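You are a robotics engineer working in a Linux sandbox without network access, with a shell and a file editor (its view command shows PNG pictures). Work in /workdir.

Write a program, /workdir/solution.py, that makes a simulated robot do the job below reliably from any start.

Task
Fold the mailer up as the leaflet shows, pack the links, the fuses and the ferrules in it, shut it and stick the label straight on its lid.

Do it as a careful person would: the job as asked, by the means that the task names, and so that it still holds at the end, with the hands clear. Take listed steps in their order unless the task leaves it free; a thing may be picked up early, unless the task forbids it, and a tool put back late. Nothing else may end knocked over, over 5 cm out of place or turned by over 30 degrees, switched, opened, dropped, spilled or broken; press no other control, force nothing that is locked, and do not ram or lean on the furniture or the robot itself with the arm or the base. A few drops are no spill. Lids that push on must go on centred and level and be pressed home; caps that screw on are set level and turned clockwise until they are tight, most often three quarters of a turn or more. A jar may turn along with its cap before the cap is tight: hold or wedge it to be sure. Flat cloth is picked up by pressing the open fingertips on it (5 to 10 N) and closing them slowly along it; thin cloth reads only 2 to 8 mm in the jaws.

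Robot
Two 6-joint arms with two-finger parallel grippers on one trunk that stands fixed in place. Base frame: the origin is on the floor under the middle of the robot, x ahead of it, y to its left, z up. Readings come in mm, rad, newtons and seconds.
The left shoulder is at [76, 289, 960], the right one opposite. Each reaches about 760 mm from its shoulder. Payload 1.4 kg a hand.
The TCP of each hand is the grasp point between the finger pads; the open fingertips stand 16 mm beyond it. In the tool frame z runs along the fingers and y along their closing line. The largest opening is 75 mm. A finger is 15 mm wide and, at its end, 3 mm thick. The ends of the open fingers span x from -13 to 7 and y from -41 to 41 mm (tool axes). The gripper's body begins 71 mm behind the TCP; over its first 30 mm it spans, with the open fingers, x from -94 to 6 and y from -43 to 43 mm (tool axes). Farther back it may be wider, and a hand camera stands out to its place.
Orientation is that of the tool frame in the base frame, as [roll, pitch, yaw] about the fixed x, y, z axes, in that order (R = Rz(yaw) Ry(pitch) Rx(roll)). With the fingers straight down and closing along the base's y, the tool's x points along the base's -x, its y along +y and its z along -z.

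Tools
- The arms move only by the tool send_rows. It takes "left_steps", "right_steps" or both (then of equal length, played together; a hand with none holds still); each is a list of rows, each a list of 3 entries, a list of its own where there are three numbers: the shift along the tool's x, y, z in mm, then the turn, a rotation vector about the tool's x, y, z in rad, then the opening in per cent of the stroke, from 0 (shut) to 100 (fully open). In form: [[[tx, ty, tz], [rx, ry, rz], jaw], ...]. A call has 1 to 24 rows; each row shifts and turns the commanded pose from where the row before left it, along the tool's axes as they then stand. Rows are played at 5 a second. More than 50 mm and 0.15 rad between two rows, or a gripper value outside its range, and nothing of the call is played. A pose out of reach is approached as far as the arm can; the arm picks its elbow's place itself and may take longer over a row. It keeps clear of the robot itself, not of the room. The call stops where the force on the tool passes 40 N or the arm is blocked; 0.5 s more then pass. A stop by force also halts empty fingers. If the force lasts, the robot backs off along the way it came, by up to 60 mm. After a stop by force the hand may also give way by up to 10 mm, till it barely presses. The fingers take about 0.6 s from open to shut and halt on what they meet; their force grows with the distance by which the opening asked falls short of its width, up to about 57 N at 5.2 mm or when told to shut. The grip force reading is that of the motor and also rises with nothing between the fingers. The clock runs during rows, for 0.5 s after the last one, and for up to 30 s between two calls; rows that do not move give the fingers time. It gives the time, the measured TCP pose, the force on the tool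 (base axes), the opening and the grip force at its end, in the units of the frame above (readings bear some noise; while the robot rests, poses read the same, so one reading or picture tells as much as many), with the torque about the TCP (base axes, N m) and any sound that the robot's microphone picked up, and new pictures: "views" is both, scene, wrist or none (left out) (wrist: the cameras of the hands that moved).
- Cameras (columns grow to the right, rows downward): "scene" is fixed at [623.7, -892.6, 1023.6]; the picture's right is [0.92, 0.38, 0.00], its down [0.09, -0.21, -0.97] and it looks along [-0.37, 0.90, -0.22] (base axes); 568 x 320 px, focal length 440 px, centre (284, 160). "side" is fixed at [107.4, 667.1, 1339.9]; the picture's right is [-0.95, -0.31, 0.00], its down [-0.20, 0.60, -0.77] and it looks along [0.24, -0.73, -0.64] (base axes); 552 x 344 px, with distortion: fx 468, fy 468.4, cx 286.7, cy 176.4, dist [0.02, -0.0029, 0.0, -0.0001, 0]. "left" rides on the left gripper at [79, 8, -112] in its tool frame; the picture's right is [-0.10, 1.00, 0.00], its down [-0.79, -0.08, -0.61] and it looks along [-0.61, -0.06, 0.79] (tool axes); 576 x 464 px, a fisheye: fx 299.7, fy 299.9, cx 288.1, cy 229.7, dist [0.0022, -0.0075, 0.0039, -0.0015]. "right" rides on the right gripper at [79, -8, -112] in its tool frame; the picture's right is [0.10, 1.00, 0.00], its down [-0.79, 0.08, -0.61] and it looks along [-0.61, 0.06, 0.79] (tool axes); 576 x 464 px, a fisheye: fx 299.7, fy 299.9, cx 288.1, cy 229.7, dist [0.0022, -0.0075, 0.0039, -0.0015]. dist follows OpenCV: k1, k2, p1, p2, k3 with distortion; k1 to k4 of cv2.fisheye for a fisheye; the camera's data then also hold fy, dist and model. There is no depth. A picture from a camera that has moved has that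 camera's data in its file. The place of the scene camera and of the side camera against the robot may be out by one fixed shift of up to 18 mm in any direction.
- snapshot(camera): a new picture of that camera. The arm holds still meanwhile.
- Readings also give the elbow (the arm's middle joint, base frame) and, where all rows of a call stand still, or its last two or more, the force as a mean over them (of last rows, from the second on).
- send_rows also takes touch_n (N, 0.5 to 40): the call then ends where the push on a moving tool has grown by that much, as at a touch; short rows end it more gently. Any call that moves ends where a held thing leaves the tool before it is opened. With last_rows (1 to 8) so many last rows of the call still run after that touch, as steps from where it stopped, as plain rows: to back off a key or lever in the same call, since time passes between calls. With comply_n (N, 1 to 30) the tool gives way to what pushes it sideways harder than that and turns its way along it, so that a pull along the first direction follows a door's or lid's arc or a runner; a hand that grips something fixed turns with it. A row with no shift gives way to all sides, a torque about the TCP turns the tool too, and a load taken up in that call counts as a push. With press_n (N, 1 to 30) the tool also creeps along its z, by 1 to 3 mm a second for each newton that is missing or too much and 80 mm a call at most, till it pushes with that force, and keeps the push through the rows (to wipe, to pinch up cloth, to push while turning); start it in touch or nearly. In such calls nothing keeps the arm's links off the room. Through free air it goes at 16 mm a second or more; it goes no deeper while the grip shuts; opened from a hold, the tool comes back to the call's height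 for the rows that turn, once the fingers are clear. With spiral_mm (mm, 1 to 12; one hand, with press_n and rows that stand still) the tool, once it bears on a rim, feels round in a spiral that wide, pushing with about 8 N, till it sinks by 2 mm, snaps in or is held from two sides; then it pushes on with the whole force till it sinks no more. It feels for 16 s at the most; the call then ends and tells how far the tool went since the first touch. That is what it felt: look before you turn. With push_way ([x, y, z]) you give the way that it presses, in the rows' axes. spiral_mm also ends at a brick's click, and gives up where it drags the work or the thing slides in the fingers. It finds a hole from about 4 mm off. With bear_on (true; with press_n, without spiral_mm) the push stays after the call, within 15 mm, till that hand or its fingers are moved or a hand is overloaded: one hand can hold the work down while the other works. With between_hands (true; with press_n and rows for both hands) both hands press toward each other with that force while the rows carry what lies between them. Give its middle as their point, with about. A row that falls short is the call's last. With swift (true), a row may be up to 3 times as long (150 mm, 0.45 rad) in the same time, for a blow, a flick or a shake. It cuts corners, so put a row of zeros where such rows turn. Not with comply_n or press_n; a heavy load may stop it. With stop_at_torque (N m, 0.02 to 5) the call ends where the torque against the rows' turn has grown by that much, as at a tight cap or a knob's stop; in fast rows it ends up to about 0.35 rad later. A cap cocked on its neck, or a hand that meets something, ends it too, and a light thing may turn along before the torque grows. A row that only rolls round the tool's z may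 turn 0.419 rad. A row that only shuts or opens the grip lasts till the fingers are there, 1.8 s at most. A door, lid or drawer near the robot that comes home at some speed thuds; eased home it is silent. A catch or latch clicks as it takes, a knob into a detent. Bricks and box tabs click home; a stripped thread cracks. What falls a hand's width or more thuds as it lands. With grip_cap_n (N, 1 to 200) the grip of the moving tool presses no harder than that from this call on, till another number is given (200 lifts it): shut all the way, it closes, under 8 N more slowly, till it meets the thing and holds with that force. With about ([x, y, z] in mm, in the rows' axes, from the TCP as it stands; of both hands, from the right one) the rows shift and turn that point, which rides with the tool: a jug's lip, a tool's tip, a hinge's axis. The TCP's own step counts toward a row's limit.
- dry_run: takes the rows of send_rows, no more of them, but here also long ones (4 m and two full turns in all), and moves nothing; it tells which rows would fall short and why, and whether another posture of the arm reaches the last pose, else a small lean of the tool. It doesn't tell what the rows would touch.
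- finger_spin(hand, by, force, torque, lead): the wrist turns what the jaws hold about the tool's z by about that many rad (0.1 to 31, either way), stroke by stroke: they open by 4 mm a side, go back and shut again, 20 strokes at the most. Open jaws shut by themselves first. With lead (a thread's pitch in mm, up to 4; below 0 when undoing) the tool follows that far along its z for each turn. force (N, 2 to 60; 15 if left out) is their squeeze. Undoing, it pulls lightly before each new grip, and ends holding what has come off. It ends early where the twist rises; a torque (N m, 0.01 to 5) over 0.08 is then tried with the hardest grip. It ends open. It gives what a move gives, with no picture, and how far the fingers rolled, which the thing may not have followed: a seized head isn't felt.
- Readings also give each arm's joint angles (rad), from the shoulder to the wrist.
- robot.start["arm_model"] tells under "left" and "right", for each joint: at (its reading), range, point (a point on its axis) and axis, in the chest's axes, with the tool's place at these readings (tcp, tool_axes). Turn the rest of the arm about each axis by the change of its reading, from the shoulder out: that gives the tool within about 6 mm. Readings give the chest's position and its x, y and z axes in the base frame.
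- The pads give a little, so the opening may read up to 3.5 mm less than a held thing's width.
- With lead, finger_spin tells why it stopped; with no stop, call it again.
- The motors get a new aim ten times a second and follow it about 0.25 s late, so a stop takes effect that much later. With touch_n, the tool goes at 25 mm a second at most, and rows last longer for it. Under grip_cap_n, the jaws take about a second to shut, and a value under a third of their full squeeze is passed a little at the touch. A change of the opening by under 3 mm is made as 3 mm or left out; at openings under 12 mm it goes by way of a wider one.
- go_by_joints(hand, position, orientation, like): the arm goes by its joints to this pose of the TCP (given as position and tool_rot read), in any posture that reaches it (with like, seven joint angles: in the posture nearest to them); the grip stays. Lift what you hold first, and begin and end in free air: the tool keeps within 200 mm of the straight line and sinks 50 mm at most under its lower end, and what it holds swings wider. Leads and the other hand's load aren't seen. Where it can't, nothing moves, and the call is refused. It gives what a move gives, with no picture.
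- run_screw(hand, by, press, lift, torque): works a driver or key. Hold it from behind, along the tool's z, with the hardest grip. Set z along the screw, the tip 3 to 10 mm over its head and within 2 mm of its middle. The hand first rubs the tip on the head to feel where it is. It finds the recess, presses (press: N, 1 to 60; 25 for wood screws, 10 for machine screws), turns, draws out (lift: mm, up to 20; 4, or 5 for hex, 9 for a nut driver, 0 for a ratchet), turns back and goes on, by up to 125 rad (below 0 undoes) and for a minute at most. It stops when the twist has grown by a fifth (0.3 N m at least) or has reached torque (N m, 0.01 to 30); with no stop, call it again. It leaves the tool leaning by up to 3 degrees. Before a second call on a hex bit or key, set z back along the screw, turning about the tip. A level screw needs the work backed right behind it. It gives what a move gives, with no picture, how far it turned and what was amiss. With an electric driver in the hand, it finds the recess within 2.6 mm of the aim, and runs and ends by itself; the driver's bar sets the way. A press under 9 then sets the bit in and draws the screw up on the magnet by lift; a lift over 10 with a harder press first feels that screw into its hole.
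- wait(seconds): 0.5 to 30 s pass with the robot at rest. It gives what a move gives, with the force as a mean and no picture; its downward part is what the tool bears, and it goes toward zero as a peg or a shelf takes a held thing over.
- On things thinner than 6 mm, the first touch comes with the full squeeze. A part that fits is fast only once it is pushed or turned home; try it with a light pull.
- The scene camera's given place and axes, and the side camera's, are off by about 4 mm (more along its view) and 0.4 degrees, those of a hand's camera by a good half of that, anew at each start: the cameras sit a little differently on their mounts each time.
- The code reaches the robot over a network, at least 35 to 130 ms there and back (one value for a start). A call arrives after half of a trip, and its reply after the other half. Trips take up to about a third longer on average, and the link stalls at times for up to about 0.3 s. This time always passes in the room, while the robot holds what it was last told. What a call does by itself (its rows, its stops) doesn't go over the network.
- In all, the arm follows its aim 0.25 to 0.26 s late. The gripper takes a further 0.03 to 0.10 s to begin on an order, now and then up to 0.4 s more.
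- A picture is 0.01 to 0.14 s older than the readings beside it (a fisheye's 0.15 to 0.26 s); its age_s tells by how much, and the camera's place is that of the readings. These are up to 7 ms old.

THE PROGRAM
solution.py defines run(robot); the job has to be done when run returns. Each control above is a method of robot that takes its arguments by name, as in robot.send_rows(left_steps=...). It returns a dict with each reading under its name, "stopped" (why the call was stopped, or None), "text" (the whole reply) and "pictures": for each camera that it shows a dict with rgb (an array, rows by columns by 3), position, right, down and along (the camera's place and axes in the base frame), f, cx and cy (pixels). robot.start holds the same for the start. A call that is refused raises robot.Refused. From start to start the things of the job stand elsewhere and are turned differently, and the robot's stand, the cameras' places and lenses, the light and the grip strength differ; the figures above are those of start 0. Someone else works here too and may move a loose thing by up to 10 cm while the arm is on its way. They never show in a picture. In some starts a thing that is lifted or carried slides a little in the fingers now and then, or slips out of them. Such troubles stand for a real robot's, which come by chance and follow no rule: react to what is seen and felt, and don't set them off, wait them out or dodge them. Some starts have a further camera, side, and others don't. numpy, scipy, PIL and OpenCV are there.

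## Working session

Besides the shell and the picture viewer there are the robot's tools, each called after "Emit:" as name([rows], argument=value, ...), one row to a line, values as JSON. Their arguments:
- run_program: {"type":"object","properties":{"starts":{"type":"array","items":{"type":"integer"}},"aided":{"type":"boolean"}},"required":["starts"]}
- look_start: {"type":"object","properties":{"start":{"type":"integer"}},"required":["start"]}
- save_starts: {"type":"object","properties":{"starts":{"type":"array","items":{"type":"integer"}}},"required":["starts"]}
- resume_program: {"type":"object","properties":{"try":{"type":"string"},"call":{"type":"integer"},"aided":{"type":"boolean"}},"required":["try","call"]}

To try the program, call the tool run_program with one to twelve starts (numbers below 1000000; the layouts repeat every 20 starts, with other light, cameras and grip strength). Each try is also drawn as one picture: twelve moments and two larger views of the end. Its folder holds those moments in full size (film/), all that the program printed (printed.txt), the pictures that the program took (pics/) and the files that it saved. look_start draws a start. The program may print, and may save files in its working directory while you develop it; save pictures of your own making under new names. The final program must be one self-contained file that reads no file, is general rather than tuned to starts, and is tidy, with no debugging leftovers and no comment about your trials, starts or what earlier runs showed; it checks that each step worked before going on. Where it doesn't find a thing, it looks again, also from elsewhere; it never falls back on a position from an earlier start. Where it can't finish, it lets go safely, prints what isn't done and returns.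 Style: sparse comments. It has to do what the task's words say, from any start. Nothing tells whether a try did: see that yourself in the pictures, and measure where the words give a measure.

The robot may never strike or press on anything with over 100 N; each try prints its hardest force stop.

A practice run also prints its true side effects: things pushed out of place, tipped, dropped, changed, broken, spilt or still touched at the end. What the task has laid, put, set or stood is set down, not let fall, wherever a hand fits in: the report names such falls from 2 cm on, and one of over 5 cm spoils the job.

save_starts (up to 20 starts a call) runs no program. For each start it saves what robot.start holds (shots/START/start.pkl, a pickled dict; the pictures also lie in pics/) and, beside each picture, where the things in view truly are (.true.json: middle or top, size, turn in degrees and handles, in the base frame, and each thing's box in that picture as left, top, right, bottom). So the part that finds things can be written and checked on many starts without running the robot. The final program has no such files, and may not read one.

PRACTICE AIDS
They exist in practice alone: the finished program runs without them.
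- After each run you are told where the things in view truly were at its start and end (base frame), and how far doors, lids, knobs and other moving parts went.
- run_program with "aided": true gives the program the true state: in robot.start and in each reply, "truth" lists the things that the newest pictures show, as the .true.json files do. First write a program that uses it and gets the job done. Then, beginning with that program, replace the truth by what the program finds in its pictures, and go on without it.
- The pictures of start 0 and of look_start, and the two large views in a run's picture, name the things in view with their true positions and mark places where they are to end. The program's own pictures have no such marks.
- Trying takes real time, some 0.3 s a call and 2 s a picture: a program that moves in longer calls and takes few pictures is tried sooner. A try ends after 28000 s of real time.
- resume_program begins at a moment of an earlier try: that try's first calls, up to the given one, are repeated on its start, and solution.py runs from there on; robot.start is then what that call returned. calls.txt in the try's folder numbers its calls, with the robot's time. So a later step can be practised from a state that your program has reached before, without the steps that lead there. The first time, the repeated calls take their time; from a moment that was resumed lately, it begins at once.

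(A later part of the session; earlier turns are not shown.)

Emit:
run_program(starts=[40,41,44,45,47,50], aided=true)

```text
start 40: the program ran to its end; ended at 789 s after 422 calls; force stops 0; side effects: none; picture: runs/116_start40/film.png
truly, at the start (base frame, mm): mailer middle [279.0, 31.0, 721.0], turned -111.0 degrees; links middle [483.0, -191.0, 737.0], turned 5.0 degrees; mailer inside top [283.0, 29.0, 723.0], turned -111.0 degrees; fuses middle [489.0, -269.0, 737.0], turned 5.0 degrees; ferrules middle [495.0, -346.0, 737.0], turned 5.0 degrees; label middle [397.0, 340.0, 795.0], turned -91.0 degrees; mailer left back ear middle [395.0, 97.0, 721.0], turned to 0.0 degrees (shut 90.0, open 0.0); mailer left outer wall middle [321.0, 142.0, 721.0], turned to -0.0 degrees (shut 90.0, open 0.0); mailer left wall top middle [335.0, 178.0, 721.0], turned to -0.0 degrees (shut 90.0, open 0.0); mailer left inner wall middle [348.0, 214.0, 721.0], turned to -0.0 degrees (shut 90.0, open 0.0); spares board middle [481.0, -269.0, 724.0], turned -85.0 degrees; mailer left lid wing middle [474.0, 62.0, 721.0], turned to 0.0 degrees (shut 90.0, open 0.0); mailer back wall middle [361.0, 0.0, 721.0], turned to -0.0 degrees (shut 90.0, open 0.0); mailer left front ear middle [235.0, 157.0, 721.0], turned to -0.0 degrees (shut 90.0, open 0.0); mailer right lid wing middle [405.0, -122.0, 721.0], turned to 0.0 degrees (shut 90.0, open 0.0); mailer right back ear middle [323.0, -96.0, 721.0], turned to 0.0 degrees (shut 90.0, open 0.0)
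truly, at the end (base frame, mm): mailer middle [379.0, -1.0, 721.0], turned -93.0 degrees; links middle [379.0, -2.0, 731.0], turned -4.0 degrees; mailer inside top [383.0, -2.0, 723.0], turned -93.0 degrees; fuses middle [374.0, -2.0, 747.0], turned -2.0 degrees; ferrules middle [375.0, -1.0, 763.0], turned -5.0 degrees; label middle [381.0, -21.0, 792.0], turned -93.0 degrees; mailer right wall top middle [375.0, -81.0, 792.0], turned to 92.0 degrees (shut 90.0, open 0.0); mailer left wall top middle [384.0, 79.0, 792.0], turned to 94.4 degrees (shut 90.0, open 0.0); mailer right outer wall middle [375.0, -85.0, 757.0], turned to 89.6 degrees (shut 90.0, open 0.0); mailer left outer wall middle [384.0, 82.0, 757.0], turned to 89.6 degrees (shut 90.0, open 0.0); mailer right front ear middle [346.0, -80.0, 756.0], turned to 89.5 degrees (shut 90.0, open 0.0); mailer left front ear middle [354.0, 80.0, 756.0], turned to 89.5 degrees (shut 90.0, open 0.0); mailer right lid wing middle [378.0, -72.0, 764.0], turned to 92.2 degrees (shut 90.0, open 0.0); mailer left lid wing middle [385.0, 71.0, 764.0], turned to 89.2 degrees (shut 90.0, open 0.0); mailer right inner wall middle [376.0, -78.0, 758.0], turned to 87.4 degrees (shut 90.0, open 0.0); mailer left inner wall middle [383.0, 75.0, 757.0], turned to 85.0 degrees (shut 90.0, open 0.0)
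truly, parts that move: mailer left back ear turns from 90 (shut) to 0 (open) degrees: 0 at the start, -39.8 to 158.3 on the way, 89.5 at the end; mailer left outer wall turns from 90 (shut) to 0 (open) degrees: -0 at the start, -0 to 90.4 on the way, 89.6 at the end; mailer left wall top turns from 90 (shut) to 0 (open) degrees: -0 at the start, -0.9 to 95 on the way, 94.4 at the end; mailer left inner wall turns from 90 (shut) to 0 (open) degrees: -0 at the start, -0 to 125.1 on the way, 85 at the end; mailer left lid wing turns from 90 (shut) to 0 (open) degrees: 0 at the start, 0 to 147.1 on the way, 89.2 at the end; mailer back wall turns from 90 (shut) to 0 (open) degrees: -0 at the start, -0.3 to 151.4 on the way, 91.1 at the end; mailer left front ear turns from 90 (shut) to 0 (open) degrees: -0 at the start, -35 to 167.1 on the way, 89.5 at the end; mailer right lid wing turns from 90 (shut) to 0 (open) degrees: 0 at the start, -5.9 to 155.7 on the way, 92.2 at the end

start 41: the program ran to its end; ended at 769 s after 413 calls; force stops 0; side effects: none; picture: runs/116_start41/film.png
truly, at the start (base frame, mm): mailer middle [307.0, -41.0, 721.0], turned -77.0 degrees; links middle [493.0, -207.0, 737.0], turned -4.0 degrees; mailer inside top [311.0, -40.0, 723.0], turned -77.0 degrees; fuses middle [488.0, -284.0, 737.0], turned -4.0 degrees; ferrules middle [482.0, -362.0, 737.0], turned -4.0 degrees; label middle [393.0, 342.0, 795.0], turned -90.0 degrees; mailer left outer wall middle [279.0, 74.0, 721.0], turned to -0.0 degrees (shut 90.0, open 0.0); mailer left front ear middle [200.0, 39.0, 721.0], turned to -0.0 degrees (shut 90.0, open 0.0); mailer left wall top middle [270.0, 112.0, 721.0], turned to -0.0 degrees (shut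 90.0, open 0.0); mailer front wall middle [222.0, -62.0, 721.0], turned to 0.0 degrees (shut 90.0, open 0.0); mailer left back ear middle [366.0, 78.0, 721.0], turned to 0.0 degrees (shut 90.0, open 0.0); mailer left inner wall middle [261.0, 149.0, 721.0], turned to -0.0 degrees (shut 90.0, open 0.0); mailer back wall middle [391.0, -21.0, 721.0], turned to -0.0 degrees (shut 90.0, open 0.0); mailer right front ear middle [247.0, -161.0, 721.0], turned to -0.0 degrees (shut 90.0, open 0.0); mailer right outer wall middle [334.0, -157.0, 721.0], turned to -0.0 degrees (shut 90.0, open 0.0); mailer left lid wing middle [451.0, 94.0, 721.0], turned to 0.0 degrees (shut 90.0, open 0.0)
truly, at the end (base frame, mm): mailer middle [377.0, -9.0, 721.0], turned -91.0 degrees; links middle [378.0, -10.0, 731.0], turned -1.0 degrees; mailer inside top [381.0, -9.0, 723.0], turned -91.0 degrees; fuses middle [379.0, -10.0, 747.0], turned -2.0 degrees; ferrules middle [376.0, -10.0, 763.0], turned 0.0 degrees; label middle [375.0, -30.0, 792.0], turned -90.0 degrees; mailer left wall top middle [379.0, 71.0, 792.0], turned to 94.2 degrees (shut 90.0, open 0.0); mailer right wall top middle [375.0, -89.0, 792.0], turned to 94.4 degrees (shut 90.0, open 0.0); mailer right outer wall middle [375.0, -92.0, 757.0], turned to 89.6 degrees (shut 90.0, open 0.0); mailer left outer wall middle [379.0, 75.0, 757.0], turned to 89.6 degrees (shut 90.0, open 0.0); mailer right front ear middle [346.0, -88.0, 756.0], turned to 89.5 degrees (shut 90.0, open 0.0); mailer left front ear middle [349.0, 72.0, 756.0], turned to 89.5 degrees (shut 90.0, open 0.0); mailer left lid wing middle [381.0, 63.0, 764.0], turned to 90.0 degrees (shut 90.0, open 0.0); mailer right lid wing middle [378.0,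 -81.0, 764.0], turned to 90.5 degrees (shut 90.0, open 0.0); mailer right inner wall middle [375.0, -85.0, 757.0], turned to 85.0 degrees (shut 90.0, open 0.0); mailer left inner wall middle [378.0, 68.0, 757.0], turned to 85.2 degrees (shut 90.0, open 0.0)
truly, parts that move: mailer left outer wall turns from 90 (shut) to 0 (open) degrees: -0 at the start, -0 to 90.4 on the way, 89.6 at the end; mailer left front ear turns from 90 (shut) to 0 (open) degrees: -0 at the start, -39.9 to 168.3 on the way, 89.5 at the end; mailer left wall top turns from 90 (shut) to 0 (open) degrees: -0 at the start, -0.7 to 94.4 on the way, 94.2 at the end; mailer front wall turns from 90 (shut) to 0 (open) degrees: 0 at the start, 0 to 151.9 on the way, 89.3 at the end; mailer left back ear turns from 90 (shut) to 0 (open) degrees: 0 at the start, -49.7 to 166 on the way, 89.5 at the end; mailer left inner wall turns from 90 (shut) to 0 (open) degrees: -0 at the start, -0 to 124.4 on the way, 85.2 at the end; mailer back wall turns from 90 (shut) to 0 (open) degrees: -0 at the start, -1.8 to 154.3 on the way, 91.1 at the end; mailer right front ear turns from 90 (shut) to 0 (open) degrees: -0 at the start, -39.9 to 167 on the way, 89.5 at the end

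start 44: the program ran to its end; ended at 804 s after 436 calls; force stops 0; side effects: none; picture: runs/116_start44/film.png
truly, at the start (base frame, mm): mailer middle [412.0, 105.0, 721.0], turned -65.0 degrees; links middle [583.0, -169.0, 737.0], turned -5.0 degrees; mailer inside top [416.0, 107.0, 723.0], turned -65.0 degrees; fuses middle [576.0, -247.0, 737.0], turned -5.0 degrees; ferrules middle [569.0, -324.0, 737.0], turned -5.0 degrees; label middle [474.0, 366.0, 795.0], turned -89.0 degrees; mailer front wall middle [333.0, 69.0, 721.0], turned to 0.0 degrees (shut 90.0, open 0.0); mailer left front ear middle [291.0, 163.0, 721.0], turned to -0.0 degrees (shut 90.0, open 0.0); mailer left outer wall middle [362.0, 213.0, 721.0], turned to -0.0 degrees (shut 90.0, open 0.0); mailer left wall top middle [346.0, 249.0, 721.0], turned to -0.0 degrees (shut 90.0, open 0.0); mailer right front ear middle [377.0, -24.0, 721.0], turned to -0.0 degrees (shut 90.0, open 0.0); mailer left inner wall middle [330.0, 283.0, 721.0], turned to -0.0 degrees (shut 90.0, open 0.0); mailer back wall middle [491.0, 142.0, 721.0], turned to -0.0 degrees (shut 90.0, open 0.0); mailer left back ear middle [447.0, 234.0, 721.0], turned to 0.0 degrees (shut 90.0, open 0.0); mailer right outer wall middle [462.0, -3.0, 721.0], turned to -0.0 degrees (shut 90.0, open 0.0); mailer right wall top middle [478.0, -38.0, 721.0], turned to -0.0 degrees (shut 90.0, open 0.0)
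truly, at the end (base frame, mm): mailer middle [404.0, -2.0, 721.0], turned -87.0 degrees; links middle [408.0, -2.0, 731.0], turned 3.0 degrees; mailer inside top [408.0, -2.0, 723.0], turned -87.0 degrees; fuses middle [411.0, -3.0, 747.0], turned 3.0 degrees; ferrules middle [412.0, -1.0, 763.0], turned 4.0 degrees; label middle [478.0, 367.0, 795.0], turned -88.0 degrees; mailer right wall top middle [407.0, -82.0, 792.0], turned to 91.4 degrees (shut 90.0, open 0.0); mailer left wall top middle [400.0, 78.0, 792.0], turned to 94.5 degrees (shut 90.0, open 0.0); mailer right outer wall middle [408.0, -85.0, 757.0], turned to 89.6 degrees (shut 90.0, open 0.0); mailer left outer wall middle [400.0, 82.0, 757.0], turned to 89.6 degrees (shut 90.0, open 0.0); mailer right front ear middle [378.0, -83.0, 756.0], turned to 89.5 degrees (shut 90.0, open 0.0); mailer right lid wing middle [409.0, -73.0, 764.0], turned to 92.2 degrees (shut 90.0, open 0.0); mailer right inner wall middle [407.0, -78.0, 758.0], turned to 88.1 degrees (shut 90.0, open 0.0); mailer left front ear middle [371.0, 77.0, 756.0], turned to 89.5 degrees (shut 90.0, open 0.0); mailer left lid wing middle [403.0, 70.0, 764.0], turned to 90.4 degrees (shut 90.0, open 0.0); mailer left inner wall middle [400.0, 74.0, 757.0], turned to 84.9 degrees (shut 90.0, open 0.0)
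truly, parts that move: mailer front wall turns from 90 (shut) to 0 (open) degrees: 0 at the start, 0 to 151.3 on the way, 89.3 at the end; mailer left front ear turns from 90 (shut) to 0 (open) degrees: -0 at the start, -37.5 to 167.5 on the way, 89.5 at the end; mailer left outer wall turns from 90 (shut) to 0 (open) degrees: -0 at the start, -0 to 90.4 on the way, 89.6 at the end; mailer left wall top turns from 90 (shut) to 0 (open) degrees: -0 at the start, -0.7 to 94.7 on the way, 94.5 at the end; mailer right front ear turns from 90 (shut) to 0 (open) degrees: -0 at the start, -37.5 to 166.6 on the way, 89.5 at the end; mailer left inner wall turns from 90 (shut) to 0 (open) degrees: -0 at the start, -0 to 125.7 on the way, 84.9 at the end; mailer back wall turns from 90 (shut) to 0 (open) degrees: -0 at the start, -1.6 to 155.5 on the way, 91.1 at the end; mailer left back ear turns from 90 (shut) to 0 (open) degrees: 0 at the start, -53.2 to 161.4 on the way, 89.5 at the end

start 45: the program ran to its end; ended at 792 s after 424 calls; force stops 0; side effects: none; picture: runs/116_start45/film.png
truly, at the start (base frame, mm): mailer middle [351.0, 0.0, 721.0], turned -80.0 degrees; links middle [543.0, -144.0, 737.0], turned -4.0 degrees; mailer inside top [355.0, 1.0, 723.0], turned -80.0 degrees; fuses middle [537.0, -222.0, 737.0], turned -4.0 degrees; ferrules middle [531.0, -300.0, 737.0], turned -4.0 degrees; label middle [442.0, 405.0, 795.0], turned -91.0 degrees; mailer left outer wall middle [330.0, 117.0, 721.0], turned to -0.0 degrees (shut 90.0, open 0.0); mailer left wall top middle [323.0, 156.0, 721.0], turned to -0.0 degrees (shut 90.0, open 0.0); mailer left inner wall middle [317.0, 193.0, 721.0], turned to -0.0 degrees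 (shut 90.0, open 0.0); mailer left front ear middle [249.0, 86.0, 721.0], turned to -0.0 degrees (shut 90.0, open 0.0); mailer left back ear middle [417.0, 117.0, 721.0], turned to 0.0 degrees (shut 90.0, open 0.0); mailer front wall middle [266.0, -15.0, 721.0], turned to 0.0 degrees (shut 90.0, open 0.0); mailer back wall middle [437.0, 16.0, 721.0], turned to -0.0 degrees (shut 90.0, open 0.0); mailer left lid wing middle [503.0, 127.0, 721.0], turned to 0.0 degrees (shut 90.0, open 0.0); mailer lid middle [521.0, 31.0, 721.0], turned to -0.0 degrees (shut 90.0, open 0.0); mailer right front ear middle [285.0, -116.0, 721.0], turned to -0.0 degrees (shut 90.0, open 0.0)
truly, at the end (base frame, mm): mailer middle [396.0, -16.0, 721.0], turned -93.0 degrees; links middle [401.0, -16.0, 731.0], turned -2.0 degrees; mailer inside top [400.0, -16.0, 723.0], turned -93.0 degrees; fuses middle [401.0, -15.0, 747.0], turned -2.0 degrees; ferrules middle [402.0, -16.0, 763.0], turned -2.0 degrees; label middle [401.0, -40.0, 792.0], turned -94.0 degrees; mailer right wall top middle [393.0, -96.0, 793.0], turned to 85.6 degrees (shut 90.0, open 0.0); mailer left wall top middle [400.0, 64.0, 792.0], turned to 92.6 degrees (shut 90.0, open 0.0); mailer right outer wall middle [393.0, -100.0, 757.0], turned to 89.6 degrees (shut 90.0, open 0.0); mailer left outer wall middle [400.0, 67.0, 757.0], turned to 89.6 degrees (shut 90.0, open 0.0); mailer right front ear middle [364.0, -95.0, 756.0], turned to 89.5 degrees (shut 90.0, open 0.0); mailer left front ear middle [371.0, 65.0, 756.0], turned to 89.5 degrees (shut 90.0, open 0.0); mailer left lid wing middle [402.0, 56.0, 764.0], turned to 89.2 degrees (shut 90.0, open 0.0); mailer right lid wing middle [395.0, -88.0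, 764.0], turned to 91.5 degrees (shut 90.0, open 0.0); mailer right inner wall middle [393.0, -93.0, 758.0], turned to 93.8 degrees (shut 90.0, open 0.0); mailer left inner wall middle [400.0, 60.0, 758.0], turned to 86.8 degrees (shut 90.0, open 0.0)
truly, parts that move: mailer left outer wall turns from 90 (shut) to 0 (open) degrees: -0 at the start, -0 to 90.4 on the way, 89.6 at the end; mailer left wall top turns from 90 (shut) to 0 (open) degrees: -0 at the start, -0.8 to 92.9 on the way, 92.6 at the end; mailer left inner wall turns from 90 (shut) to 0 (open) degrees: -0 at the start, -0 to 124.5 on the way, 86.8 at the end; mailer left front ear turns from 90 (shut) to 0 (open) degrees: -0 at the start, -38.8 to 172 on the way, 89.5 at the end; mailer left back ear turns from 90 (shut) to 0 (open) degrees: 0 at the start, -53.7 to 162 on the way, 89.5 at the end; mailer front wall turns from 90 (shut) to 0 (open) degrees: 0 at the start, 0 to 151.6 on the way, 89.3 at the end; mailer back wall turns from 90 (shut) to 0 (open) degrees: -0 at the start, -0.2 to 155.6 on the way, 91.1 at the end; mailer left lid wing turns from 90 (shut) to 0 (open) degrees: 0 at the start, 0 to 150.1 on the way, 89.2 at the end

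start 47: the program ran to its end; ended at 771 s after 419 calls; force stops 0; side effects: none; picture: runs/116_start47/film.png
truly, at the start (base frame, mm): mailer middle [414.0, -27.0, 721.0], turned -95.0 degrees; links middle [561.0, -272.0, 737.0], turned 0.0 degrees; mailer inside top [418.0, -27.0, 723.0], turned -95.0 degrees; fuses middle [561.0, -350.0, 737.0], turned 0.0 degrees; ferrules middle [561.0, -428.0, 737.0], turned 0.0 degrees; label middle [486.0, 326.0, 795.0], turned -89.0 degrees; mailer left front ear middle [338.0, 83.0, 721.0], turned to -0.0 degrees (shut 90.0, open 0.0); mailer front wall middle [328.0, -19.0, 721.0], turned to 0.0 degrees (shut 90.0, open 0.0); mailer left outer wall middle [425.0, 92.0, 721.0], turned to -0.0 degrees (shut 90.0, open 0.0); mailer left wall top middle [429.0, 130.0, 721.0], turned to -0.0 degrees (shut 90.0, open 0.0); mailer left inner wall middle [432.0, 168.0, 721.0], turned to -0.0 degrees (shut 90.0, open 0.0); mailer left back ear middle [509.0, 67.0, 721.0], turned to 0.0 degrees (shut 90.0, open 0.0); mailer right front ear middle [319.0, -121.0, 721.0], turned to -0.0 degrees (shut 90.0, open 0.0); mailer back wall middle [501.0, -35.0, 721.0], turned to -0.0 degrees (shut 90.0, open 0.0); mailer right outer wall middle [403.0, -145.0, 721.0], turned to -0.0 degrees (shut 90.0, open 0.0); mailer right back ear middle [490.0, -137.0, 721.0], turned to 0.0 degrees (shut 90.0, open 0.0)
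truly, at the end (base frame, mm): mailer middle [390.0, -4.0, 721.0], turned -90.0 degrees; links middle [393.0, -6.0, 731.0], turned 0.0 degrees; mailer inside top [394.0, -4.0, 723.0], turned -90.0 degrees; fuses middle [396.0, -4.0, 747.0], turned 1.0 degrees; ferrules middle [396.0, -4.0, 763.0], turned 0.0 degrees; label middle [394.0, -26.0, 792.0], turned -90.0 degrees; mailer left wall top middle [390.0, 76.0, 792.0], turned to 91.3 degrees (shut 90.0, open 0.0); mailer right wall top middle [390.0, -84.0, 792.0], turned to 94.1 degrees (shut 90.0, open 0.0); mailer left outer wall middle [390.0, 79.0, 757.0], turned to 89.6 degrees (shut 90.0, open 0.0); mailer right outer wall middle [390.0, -88.0, 757.0], turned to 89.6 degrees (shut 90.0, open 0.0); mailer left front ear middle [361.0, 76.0, 756.0], turned to 89.5 degrees (shut 90.0, open 0.0); mailer left lid wing middle [392.0, 68.0, 764.0], turned to 90.4 degrees (shut 90.0, open 0.0); mailer right front ear middle [361.0, -84.0, 756.0], turned to 89.5 degrees (shut 90.0, open 0.0); mailer left inner wall middle [390.0, 72.0, 758.0], turned to 88.1 degrees (shut 90.0, open 0.0); mailer right lid wing middle [392.0, -74.0, 764.0], turned to 93.4 degrees (shut 90.0, open 0.0); mailer right inner wall middle [390.0, -80.0, 757.0], turned to 85.3 degrees (shut 90.0, open 0.0)
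truly, parts that move: mailer left front ear turns from 90 (shut) to 0 (open) degrees: -0 at the start, -38.5 to 167.7 on the way, 89.5 at the end; mailer front wall turns from 90 (shut) to 0 (open) degrees: 0 at the start, 0 to 151.5 on the way, 89.3 at the end; mailer left outer wall turns from 90 (shut) to 0 (open) degrees: -0 at the start, -0 to 90.4 on the way, 89.6 at the end; mailer left wall top turns from 90 (shut) to 0 (open) degrees: -0 at the start, -0.7 to 91.5 on the way, 91.3 at the end; mailer left inner wall turns from 90 (shut) to 0 (open) degrees: -0 at the start, -0 to 125.6 on the way, 88.1 at the end; mailer left back ear turns from 90 (shut) to 0 (open) degrees: 0 at the start, -52.8 to 167.6 on the way, 89.5 at the end; mailer right front ear turns from 90 (shut) to 0 (open) degrees: -0 at the start, -38.5 to 168.5 on the way, 89.5 at the end; mailer back wall turns from 90 (shut) to 0 (open) degrees: -0 at the start, -1 to 155.5 on the way, 91.1 at the end

start 50: the program ran to its end; ended at 789 s after 425 calls; force stops 0; side effects: none; picture: runs/116_start50/film.png
truly, at the start (base frame, mm): mailer middle [333.0, 52.0, 721.0], turned -58.0 degrees; links middle [489.0, -227.0, 737.0], turned 0.0 degrees; mailer inside top [336.0, 54.0, 723.0], turned -58.0 degrees; fuses middle [489.0, -305.0, 737.0], turned 0.0 degrees; ferrules middle [488.0, -383.0, 737.0], turned 0.0 degrees; label middle [377.0, 363.0, 795.0], turned -90.0 degrees; mailer left outer wall middle [270.0, 153.0, 721.0], turned to -0.0 degrees (shut 90.0, open 0.0); mailer back wall middle [407.0, 98.0, 721.0], turned to -0.0 degrees (shut 90.0, open 0.0); mailer left back ear middle [351.0, 184.0, 721.0], turned to 0.0 degrees (shut 90.0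, open 0.0); mailer front wall middle [259.0, 6.0, 721.0], turned to 0.0 degrees (shut 90.0, open 0.0); mailer left front ear middle [206.0, 94.0, 721.0], turned to -0.0 degrees (shut 90.0, open 0.0); mailer left wall top middle [249.0, 186.0, 721.0], turned to -0.0 degrees (shut 90.0, open 0.0); mailer left inner wall middle [229.0, 218.0, 721.0], turned to -0.0 degrees (shut 90.0, open 0.0); mailer right outer wall middle [396.0, -49.0, 721.0], turned to -0.0 degrees (shut 90.0, open 0.0); mailer right back ear middle [459.0, 10.0, 721.0], turned to 0.0 degrees (shut 90.0, open 0.0); mailer right inner wall middle [436.0, -114.0, 721.0], turned to -0.0 degrees (shut 90.0, open 0.0)
truly, at the end (base frame, mm): mailer middle [387.0, -10.0, 721.0], turned -89.0 degrees; links middle [393.0, -10.0, 731.0], turned 2.0 degrees; mailer inside top [391.0, -10.0, 723.0], turned -89.0 degrees; fuses middle [391.0, -9.0, 747.0], turned 1.0 degrees; ferrules middle [390.0, -9.0, 763.0], turned 1.0 degrees; label middle [388.0, -28.0, 792.0], turned -89.0 degrees; mailer right wall top middle [389.0, -90.0, 792.0], turned to 94.0 degrees (shut 90.0, open 0.0); mailer left wall top middle [385.0, 70.0, 792.0], turned to 94.5 degrees (shut 90.0, open 0.0); mailer right outer wall middle [389.0, -93.0, 757.0], turned to 89.6 degrees (shut 90.0, open 0.0); mailer left outer wall middle [385.0, 74.0, 757.0], turned to 89.6 degrees (shut 90.0, open 0.0); mailer right front ear middle [359.0, -91.0, 756.0], turned to 89.5 degrees (shut 90.0, open 0.0); mailer left front ear middle [356.0, 70.0, 756.0], turned to 89.5 degrees (shut 90.0, open 0.0); mailer left lid wing middle [388.0, 62.0, 764.0], turned to 90.3 degrees (shut 90.0, open 0.0); mailer right lid wing middle [391.0, -80.0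, 764.0], turned to 93.3 degrees (shut 90.0, open 0.0); mailer right inner wall middle [388.0, -86.0, 757.0], turned to 85.4 degrees (shut 90.0, open 0.0); mailer left inner wall middle [385.0, 67.0, 757.0], turned to 84.9 degrees (shut 90.0, open 0.0)
truly, parts that move: mailer left outer wall turns from 90 (shut) to 0 (open) degrees: -0 at the start, -0 to 90.4 on the way, 89.6 at the end; mailer back wall turns from 90 (shut) to 0 (open) degrees: -0 at the start, -0.4 to 155.5 on the way, 91.1 at the end; mailer left back ear turns from 90 (shut) to 0 (open) degrees: 0 at the start, -53.5 to 160.4 on the way, 89.5 at the end; mailer front wall turns from 90 (shut) to 0 (open) degrees: 0 at the start, 0 to 151.8 on the way, 89.3 at the end; mailer left front ear turns from 90 (shut) to 0 (open) degrees: -0 at the start, -39.6 to 167.1 on the way, 89.5 at the end; mailer left wall top turns from 90 (shut) to 0 (open) degrees: -0 at the start, -1 to 94.8 on the way, 94.5 at the end; mailer left inner wall turns from 90 (shut) to 0 (open) degrees: -0 at the start, -0 to 125.8 on the way, 84.9 at the end; mailer right outer wall turns from 90 (shut) to 0 (open) degrees: -0 at the start, -1.4 to 90.4 on the way, 89.6 at the end
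```

```bash
cd /workdir; python3 an.py 6
```

```text
== 116_start40 422 END 788.6 LbackE:22/24/158 RbackE:98 RfrontE:98 Rinner:25/49 LfrontE:99 Linner:25/52 links:-1,-1,10,0,0 fuses:-6,0,26,2,0 ferrules:-5,0,42,-2,0 tuck:59/88 Rwing:92 Lwing:87 label:3,-20,71,-90,3
   [120 grip_front_wall l] 123 look | e3,6,1
   [132 fold_ear r 1 True] 139 look back=78 RbackE=98 | e2,6,1 RbackE-2(17)
   [147 trim_back_wall r] 152 look back=89 | e2,6,1 back-1(135)
   [173 latch_side r] 180 look RfrontE=90 RbackE=89 Router=90 Rtop=92 Rinner=87 | e3,6,0
   [204 fold_ear l -1 False] 210 look LfrontE=99 LbackE=94 | e5,3,1 LfrontE-15(2)
   [229 latch_side l] 239 look LfrontE=90 LbackE=90 Louter=90 Ltop=95 Linner=85 | e6,4,0
   [240 slide r] 243 look box381,5,-3,0 | e2,6,1
   [248 lies_inside r links] 251 look | e3,7,1
   [252 pack r links] 263 look links@-7,1,97,-1,0 | e3,7,1
   [268 lies_inside r links] 271 look links@-1,-1,10,0,0 | e3,7,1
   [272 lies_inside r fuses] 275 look | e3,7,1
   [276 pack r fuses] 279 spot fuses 11,11,0,1
   [276 pack r fuses] 282 spot fuses 11,9,0,2
   [276 pack r fuses] 284 spot fuses 12,9,0,1
== 116_start41 413 END 768.6 LbackE:21/24/166 RbackE:96 RfrontE:99 Rinner:26/51 LfrontE:100 Linner:24/46 links:2,-2,10,0,0 fuses:3,-2,26,-1,0 ferrules:0,-2,42,0,0 tuck:57/88 Rwing:90 Lwing:90 label:-2,-21,71,-89,3
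   [74 raise_back_wall l] 85 look back=91 LbackE=-22 RbackE=-23 | e6,1,0 back+0(69)? LbackE+0(16) RbackE+1(17)
   [132 fold_ear r 1 True] 139 look back=76 RbackE=96 | e6,1,0 RbackE-0(13)
   [140 fold_ear r -1 False] 146 look RfrontE=99 | e6,1,0 RfrontE-9(6)
   [147 trim_back_wall r] 152 look back=88 | e6,2,0 back-1(141) RfrontE-7
   [154 stand_side r] 162 look Rinner=26 | e6,1,-1 Rinner+1(25)
   [186 grip_front_wall r] 189 look | e6,0,-1
   [214 stand_side l] 222 look Linner=24 | e6,1,-1 Linner-1(26)
   [231 latch_side l] 237 look LfrontE=90 LbackE=90 Ltop=94 Linner=85 | e6,0,0
   [269 lies_inside r fuses] 272 look | e6,2,0
   [289 lies_inside r fuses] 292 look fuses@3,-2,26,-1,0 | e6,2,0
   [293 lies_inside r ferrules] 296 look | e6,2,0
   [297 pack r ferrules] 308 look ferrules@-7,-1,98,0,1 | e6,2,0
   [313 lies_inside r ferrules] 316 look ferrules@0,-2,42,0,0 | e6,2,0
   [324 fold_tuck r] 331 look box373,2,-2,0 tuck=57 | e6,2,0 tuck+0(18)
== 116_start44 436 END 803.9 links:4,0,10,0,0 fuses:8,-1,26,1,0 ferrules:7,1,42,2,0 LbackE:20/22/161 RbackE:99 RfrontE:99 Rinner:24/52 LfrontE:99 Linner:24/45 tuck:61/88 Rwing:92 Lwing:90 label:93,365,74,-91,0
   [99 raise_front_wall l] 102 look | e-4,-6,0
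   [117 grip_front_wall l] 120 look | e-3,-6,1
   [125 fold_ear r 1 True] 132 look box389,5,2,0 back=76 RbackE=99 | e-6,-6,0 RbackE+0(18)
   [133 fold_ear r -1 False] 139 look RfrontE=99 | e-4,-6,0 RfrontE-3(11)
   [140 trim_back_wall r] 145 look back=88 | e-5,-6,0 back+0(113)
   [147 stand_side r] 155 look Rinner=24 | e-6,-6,0 Rinner-0(34)
   [147 stand_side r] 161 look Router=84 Rtop=11 Rinner=52 | e-7,-4,0 Router-1(38) Rinner-1(14)
   [166 latch_side r] 181 look box393,6,3,0 RfrontE=90 RbackE=89 Router=90 Rtop=92 Rinner=88 | e-4,-6,0
   [191 slide r] 194 look box389,-26,-1,0 | e-6,-6,0
   [197 fold_ear l 1 False] 204 look LbackE=161 | e-6,-6,1 LbackE-68(11)?
   [205 fold_ear l -1 False] 211 look LfrontE=99 LbackE=96 | e-5,-6,0 LfrontE-6(5)
   [213 stand_side l] 221 look box388,-29,0,0 Linner=24 | e-6,-6,-1 Linner-1(25)
   [232 latch_side l] 239 look LfrontE=90 LbackE=90 Ltop=95 Linner=85 | e-5,-6,0
   [240 slide r] 243 look box401,34,0,0 | e-6,-5,0
== 116_start45 424 END 791.5 LbackE:23/25/162 RbackE:97 RfrontE:102 Rinner:25/50 LfrontE:102 Linner:23/42 links:4,0,10,1,0 fuses:5,0,26,1,0 ferrules:5,-1,42,1,0 tuck:58/88 Rwing:92 Lwing:89 label:6,-24,71,-91,3
   [393 peel_label l] 395 spot label -12,8,0,2
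   [393 peel_label l] 397 spot label -16,7,0,2
== 116_start47 419 END 771.4 LbackE:21/23/168 RbackE:94 RfrontE:100 Rinner:26/49 LfrontE:100 Linner:25/45 links:3,-2,10,1,0 fuses:6,0,26,1,0 ferrules:5,0,42,0,0 tuck:60/88 Rwing:94 Lwing:90 label:4,-22,71,-90,3
== 116_start50 425 END 788.8 links:5,0,10,1,0 fuses:4,1,26,0,0 ferrules:2,0,42,-1,0 LbackE:20/23/160 RbackE:99 RfrontE:99 Rinner:23/43 LfrontE:99 Linner:25/48 tuck:60/88 Rwing:93 Lwing:90 label:1,-18,71,-90,3
```

```bash
cd /workdir; sed -n '/peel_label/,$p' runs/116_start44/log.txt | cut -c1-260 | head -120; ls runs/116_start44 runs/116_start44/pics | head -80
```

```text
405 peel_label l t=748
  407 spot label -6,-3,0,0 
  409 spot label -8,-3,0,-2 
 416 look label@93,365,74,-91,0 | e-2,-5,0
 turned -1.6
  419 snap hover label-tip 97,388,-72 yaw -88.0 tilt 0 w0.0
419 lay_label l t=769
 434 look | e-2,-5,0
436 END 803.9
runs/116_start44:
calls.txt
film
film.png
log.txt
looks.pkl
pics
printed.txt
solution.py
spots.pkl
states.pkl

runs/116_start44/pics:
000_left.json
000_left.png
000_right.json
000_right.png
000_scene.json
000_scene.png
000_side.json
000_side.png
004_left.json
004_left.png
005_right.json
005_right.png
008_left.json
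008_left.png
009_right.json
009_right.png
012_left.json
012_left.png
013_right.json
013_right.png
015_left.json
015_left.png
016_right.json
016_right.png
019_left.json
019_left.png
020_right.json
020_right.png
021_scene.json
021_scene.png
025_left.json
025_left.png
026_right.json
026_right.png
027_scene.json
027_scene.png
029_left.json
029_left.png
030_right.json
030_right.png
031_scene.json
031_scene.png
033_left.json
033_left.png
034_right.json
034_right.png
035_scene.json
035_scene.png
038_left.json
038_left.png
039_right.json
039_right.png
040_scene.json
040_scene.png
049_left.json
049_left.png
050_right.json
050_right.png
051_scene.json
051_scene.png
055_left.json
055_left.png
056_right.json
056_right.png
057_scene.json
057_scene.png
071_left.json
```

```bash
cd /workdir; cat src/f_pack.py
```

```text
# ----------------------------------------------------------------- packing

WING_ROOM = 200


def over_box(hand, jaw=60, step=25):
    return hand.way((2, 0, 92), 33, 0, 180, jaw, step=step)


def round_wing(hand, jaw=60):
    return [hand.way((-15, v, 98), 33, 0, 180, jaw) for v in (120, 225)]


def pack(hand, name, floor):
    """Takes a carton by its long sides and sets it down in the box at the given height."""
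    job = hand.job

    def held(up=0, jaw=0, step=25):
        return hand.way((8, 0, floor + 3.5 + up), 33, 0, 180, jaw, step=step)
    grip = inv(job.box @ pose((1, 0, floor + CARTON[2] / 2))) @ held().T

    def around(carton):
        ways = [Way(screw(carton[:3, 3], (0, -1, 0), tilt) @ carton @ flat(0, 0, 0, turn) @ grip, 66)
                for tilt in (0, 0.08, 0.16, 0.24) for turn in (0, math.pi)]
        way = max(ways, key=lambda way: min(hand.arm.joints(way.moved(UP * 85))[1], 0.08))
        if hand.place(way)[1] < WING_ROOM - 25:
            raise Trouble(f'the {name} lie too near the box')
        return way

    def beside(way):
        u, v, _ = hand.place(way)
        return hand.way((min(u, 150), max(v, 225), 98), 33, 0, 180, way.jaw)
    hand.reach(*round_wing(hand), beside(around(job.things[name])))
    pick = around(job.fetch(name, hand, lambda carton: [around(carton).moved(UP * up, 25) for up in (80, 24)]))
    hand.move(pick.but(step=6), pick.but(jaw=52))
    hand.move(*[pick.but(jaw=0)] * 6, grip_cap_n=10)
    if not 40 < hand.arm.width < 50:
        raise Trouble(f'the {name} are not between the fingers')
    above = hand.aim.moved(UP * 85, 12)
    hand.reach(above, beside(above), *round_wing(hand, 0)[::-1], over_box(hand, 0), carrying=True)
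    job.look(strict=False)
    hand.reach(over_box(hand, 0), held(14, step=10), carrying=True)
    hand.move(held(1, step=4), carrying=True)
    hand.move(*[hand.aim.but(jaw=60)] * 3)
    hand.reach(over_box(hand, step=12))


def lies_inside(hand, name):
    """Looks into the box for a carton's colour."""
    hand.approach(over_box(hand))
    view = hand.job.seen[hand.name]
    inside = apply(hand.job.box, grid((-44, 45, 2), (-66, 67, 2), 25))
    return np.sum(tone_at(view, colour_tone(view, name), inside) > 0.6) * 4 > 0.2 * CARTON[0] * PRINTED


# ---------------------------------------------------------------- shutting

LID_HINGE = np.array([51.5, 0, 70.9])
WING = ((0, 30, 60, 90, 120, 158), (52, 55, 58, 62, 65, 68), (-1, 4, 14, 27, 42, 52), (180,) * 6)


def on_lid(lid, r, n=HALF_CARD):
    return LID_HINGE + r * forth(lid) - n * forth(lid + 90)


def on_tuck(lid, tuck, r, n=HALF_CARD):
    return on_lid(lid, 100, 0) + r * forth(lid + tuck) - n * forth(lid + tuck + 90)


def grip_lid(hand):
    def at(jaw, **changes):
        return hand.way(on_lid(hand.job.angles['lid'], 42, 0) + (0, 60, 0), 0, 70, 90, jaw, **changes)
    hand.approach(hand.way((10, 200, 180), 5, 55, 100, 44), at(44).drawn_back(95))
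    hand.move(at(44, step=12), at(0), at(0), at(0), grip_cap_n=200)
    if hand.arm.width > 6:
        raise Trouble('the lid is not between the fingers')
    hand.move(at(0, force=(-1.5, 0, -5)))


def free_lid(hand):
    way = hand.aim.but(load=NO_LOAD)
    hand.move(way, way.but(jaw=40), way.but(jaw=44))
    hand.reach(hand.aim.drawn_back(95), hand.way((-10, 200, 170), 5, 50, 100))


def fold_tuck(hand, top=108):
    """The hand on the lid pushes back as hard as this one pushes on the flap."""
    job, holder = hand.job, hand.other
    held = holder.aim

    def at(k, n=5, push=0):
        p = on_tuck(0, k, np.interp(k, (0, 50), (55, 50)), n) + (0, 12, 0)
        return hand.way(p, np.interp(k, (20, 146), (-5, 22)), 42, 90, force=forth(k + 90) * push, step=10)
    start = job.angles['tuck flap']
    first = at(start, 18)
    hand.reach(hand.way((0, 170, 250), 0, 40, 100), hand.shifted(first, (0, 50, 40)))
    hand.move(first.but(step=12), at(start, 5, 2))
    arc = [at(k, 4, 4.5) for k in np.linspace(start, top, 20)]
    job.move({hand.name: arc, holder.name: [held.pushing(-way.load[:3] * (1, 1, 0)) for way in arc]})
    job.move({hand.name: [at(top), at(80), at(45)], holder.name: [held]})
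    hand.reach(hand.shifted(at(45), (0, 60, 25)))
    job.look({'tuck flap': 57})
    job.need('tuck flap', 40, 80)


def fold_wing(hand):
    job, name = hand.job, hand.name + ' lid wing'

    def at(e, r=38, push=0, gap=5):
        return behind_flap(hand, (51.5, 72), 1, e, r, 108, WING, push, gap)
    for force in (3.8, 5.3, 6.8):
        start = max(job.angles[name] - 15, -5)
        first = at(start, 40, gap=20)
        if start < 45:
            hand.reach(hand.shifted(first, (0, 45, 70), 25))
        hand.reach(hand.shifted(first, (0, 35, 25)))
        hand.move(first, *[at(e, push=np.interp(e, (90, 150), (2.4, force))) for e in np.linspace(start, 158, 9)])
        job.wait(8)
        hand.reach(at(135), at(105), at(75), hand.shifted(at(75), (0, 70, 25)))
        job.look({name: 92})
        if job.angles[name] > 86:
            break
    job.need(name, 83, 104)


def shut_lid(hand):
    """One fingertip on the tuck flap and one on the lid steer the flap in behind the front wall."""
    job = hand.job
    slack = job.angles['tuck flap']

    def between(far, near, force):
        line = far - near
        return hand.way((far + near) / 2 + (0, 10, 3), atand(line[2] / line[0]), 35, 90, norm(line), force=force, step=7)

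    def flap_push(lid, tuck):
        return forth(lid + tuck + 90) * 4.5 * min(1, (tuck - slack) / 60)

    def lead(lid, tuck, jaw, n=HALF_CARD):
        near = on_tuck(lid, tuck, 42, n)
        return between(near - jaw * forth(85), near, flap_push(lid, tuck))

    def pinch(lid, tuck, r):
        return between(on_lid(lid, r), on_tuck(lid, tuck, 42), flap_push(lid, tuck) + forth(lid + 90) * np.interp(lid, (15, 50), (1.3, 3.3)))

    def press(lid, jaw, back, down):
        return between(on_lid(lid, 68), on_lid(lid, 68) + jaw * forth(90 + back), (0, 0, -down))
    hand.approach(*[hand.shifted(lead(job.angles['lid'], slack, 60, 12), shift) for shift in ((-10, 80, 25), (0, 0, 15))])
    start = job.angles['lid']
    first = lead(start, slack, 60, 12)
    hand.move(first, lead(start + 2, 78, 60), lead(start + 6, 92, 54), pinch(15, 95, 80), pinch(24, 96, 76), pinch(33, 98, 72),
              pinch(38, 106, 69), pinch(41, 118, 67), pinch(44, 130, 66), pinch(52, 130, 66), pinch(63, 126, 66))
    hand.move(press(66, 52, 22, 4), press(76, 62, 8, 5), press(88, 62, 0, 8), press(91, 62, 0, 14))
    job.wait(20)
    hand.reach(press(88, 62, 0, 0), hand.shifted(press(88, 62, 0, 0), (0, 0, 70)))
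    job.look({'lid': 91, 'tuck flap': 92})


# --------------------------------------------------------------- the label

LABEL_GRIP = 12.0
LID_TOP = 72.0


def label_way(frame, u, z, back=45, jaw=0, step=6):
    """The fingertips above or below the label's middle line; frame is where the label lies."""
    R = rot((0, math.radians(90 - back), 0)) @ axes((cosd(10), sind(10), 0), (0, 1, 0))
    return Way(frame @ pose((u - LABEL[0] / 2, 0, z), R), jaw, step=step)


def peel_label(hand):
    """The label's end juts out over the feeder; the lower finger tilts it into line with the jaws before they shut."""
    job = hand.job

    def at(frame, u, z, jaw=0, step=5):
        room = [back for back in (45, 41, 37) if hand.arm.joints(label_way(frame, -30, 0, back))[1] > 0.08]
        way = label_way(frame, u, z, max(room, default=33), jaw, step)
        return way.moved(way.T[:3, 1] * jaw / 2, step)
    frame = job.fetch('label', hand, lambda label: [at(label, -45, 50, 30, 25), at(label, -31, 3, 28, 15)])
    hand.reach(at(frame, -18, -10, 28))
    hand.move(at(frame, 6, -10, 28), at(frame, 11, 1, 20), at(frame, 17, 9, 14), *[at(frame, 18, 9)] * 4, grip_cap_n=200)
    hand.keeps = True
    hand.move(at(frame, 19, 20), at(frame, 21, 35), at(frame, 22, 60), at(frame, 12, 95, step=12))


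def slanted(goal, a, lift=0):
    """The label tipped up round its far edge."""
    return goal @ pose(UP * lift) @ screw(np.r_[LABEL[0] / 2, 0, 0], (0, 1, 0), math.radians(a))


def label_goal(job):
    return job.box @ pose((1, -20, LID_TOP))


def watch(hand):
    return hand.way((95, 88, 175), -6, 31, 80)


def label_in_hand(hand):
    """The other hand looks by how much the label has turned in the fingers; None where it is not there."""
    job, watcher = hand.job, hand.other
    job.move({hand.name: [label_way(slanted(label_goal(job), 47, 25), LABEL_GRIP, 0, 92, step=14)], watcher.name: [watch(watcher)]}, free=True)
    job.look(strict=False)
    usual = hand.arm.tip() @ inv(label_way(np.eye(4), LABEL_GRIP, 0, 90).T)
    label, score = find_label(job.seen[watcher.name], usual)
    return yaw_of(inv(usual) @ label) if score > 0.4 else None


def lay_label(hand, turned):
    """The label's far end is set on the lid and held there while the fingers slide out from under the near end."""
    job, helper = hand.job, hand.other
    goal, undo = label_goal(job), flat(0, 0, 0, -turned * (abs(turned) > 0.08))

    def at(a, lift=0, back=45, **changes):
        return label_way(slanted(goal, a, lift) @ undo, LABEL_GRIP, 0, back + a, **changes)

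    def on_label(u, z=0, press=0, **changes):
        return helper.way((u, 24, LID_TOP + z), -14, 35, 90, force=(0, 0, -press), **changes)
    hand.reach(at(47, 14, step=12))
    hand.move(at(45, -1, step=4), at(30), at(15, back=50), at(7, back=52))
    helper.reach(helper.shifted(on_label(27), (10, 60, 60)), on_label(27, 14))
    helper.move(on_label(27, step=4), on_label(27, press=6))
    hand.keeps, job.label_laid = False, True
    opened = at(7, back=52, jaw=12)
    hand.move(opened, hand.shifted(opened, (-25, 0, 0), 4))
    hand.reach(hand.shifted(opened, (-33, 0, 43), 12), rest(hand))
    for u in range(17, -35, -12):
        helper.move(helper.aim.moved(UP * 9, 10), on_label(u, 9, step=10), on_label(u, step=4), *[on_label(u, press=7)] * 2)
    let_go(helper)


def label_on_lid(hand):
    """How far askew the label lies on the lid; None where it is not there."""
    job = hand.job
    hand.approach(watch(hand))
    label, score = find_label(job.seen[hand.name], label_goal(job))
    return math.degrees(gap(job.box, label)[5]) if score > 0.4 else None
```

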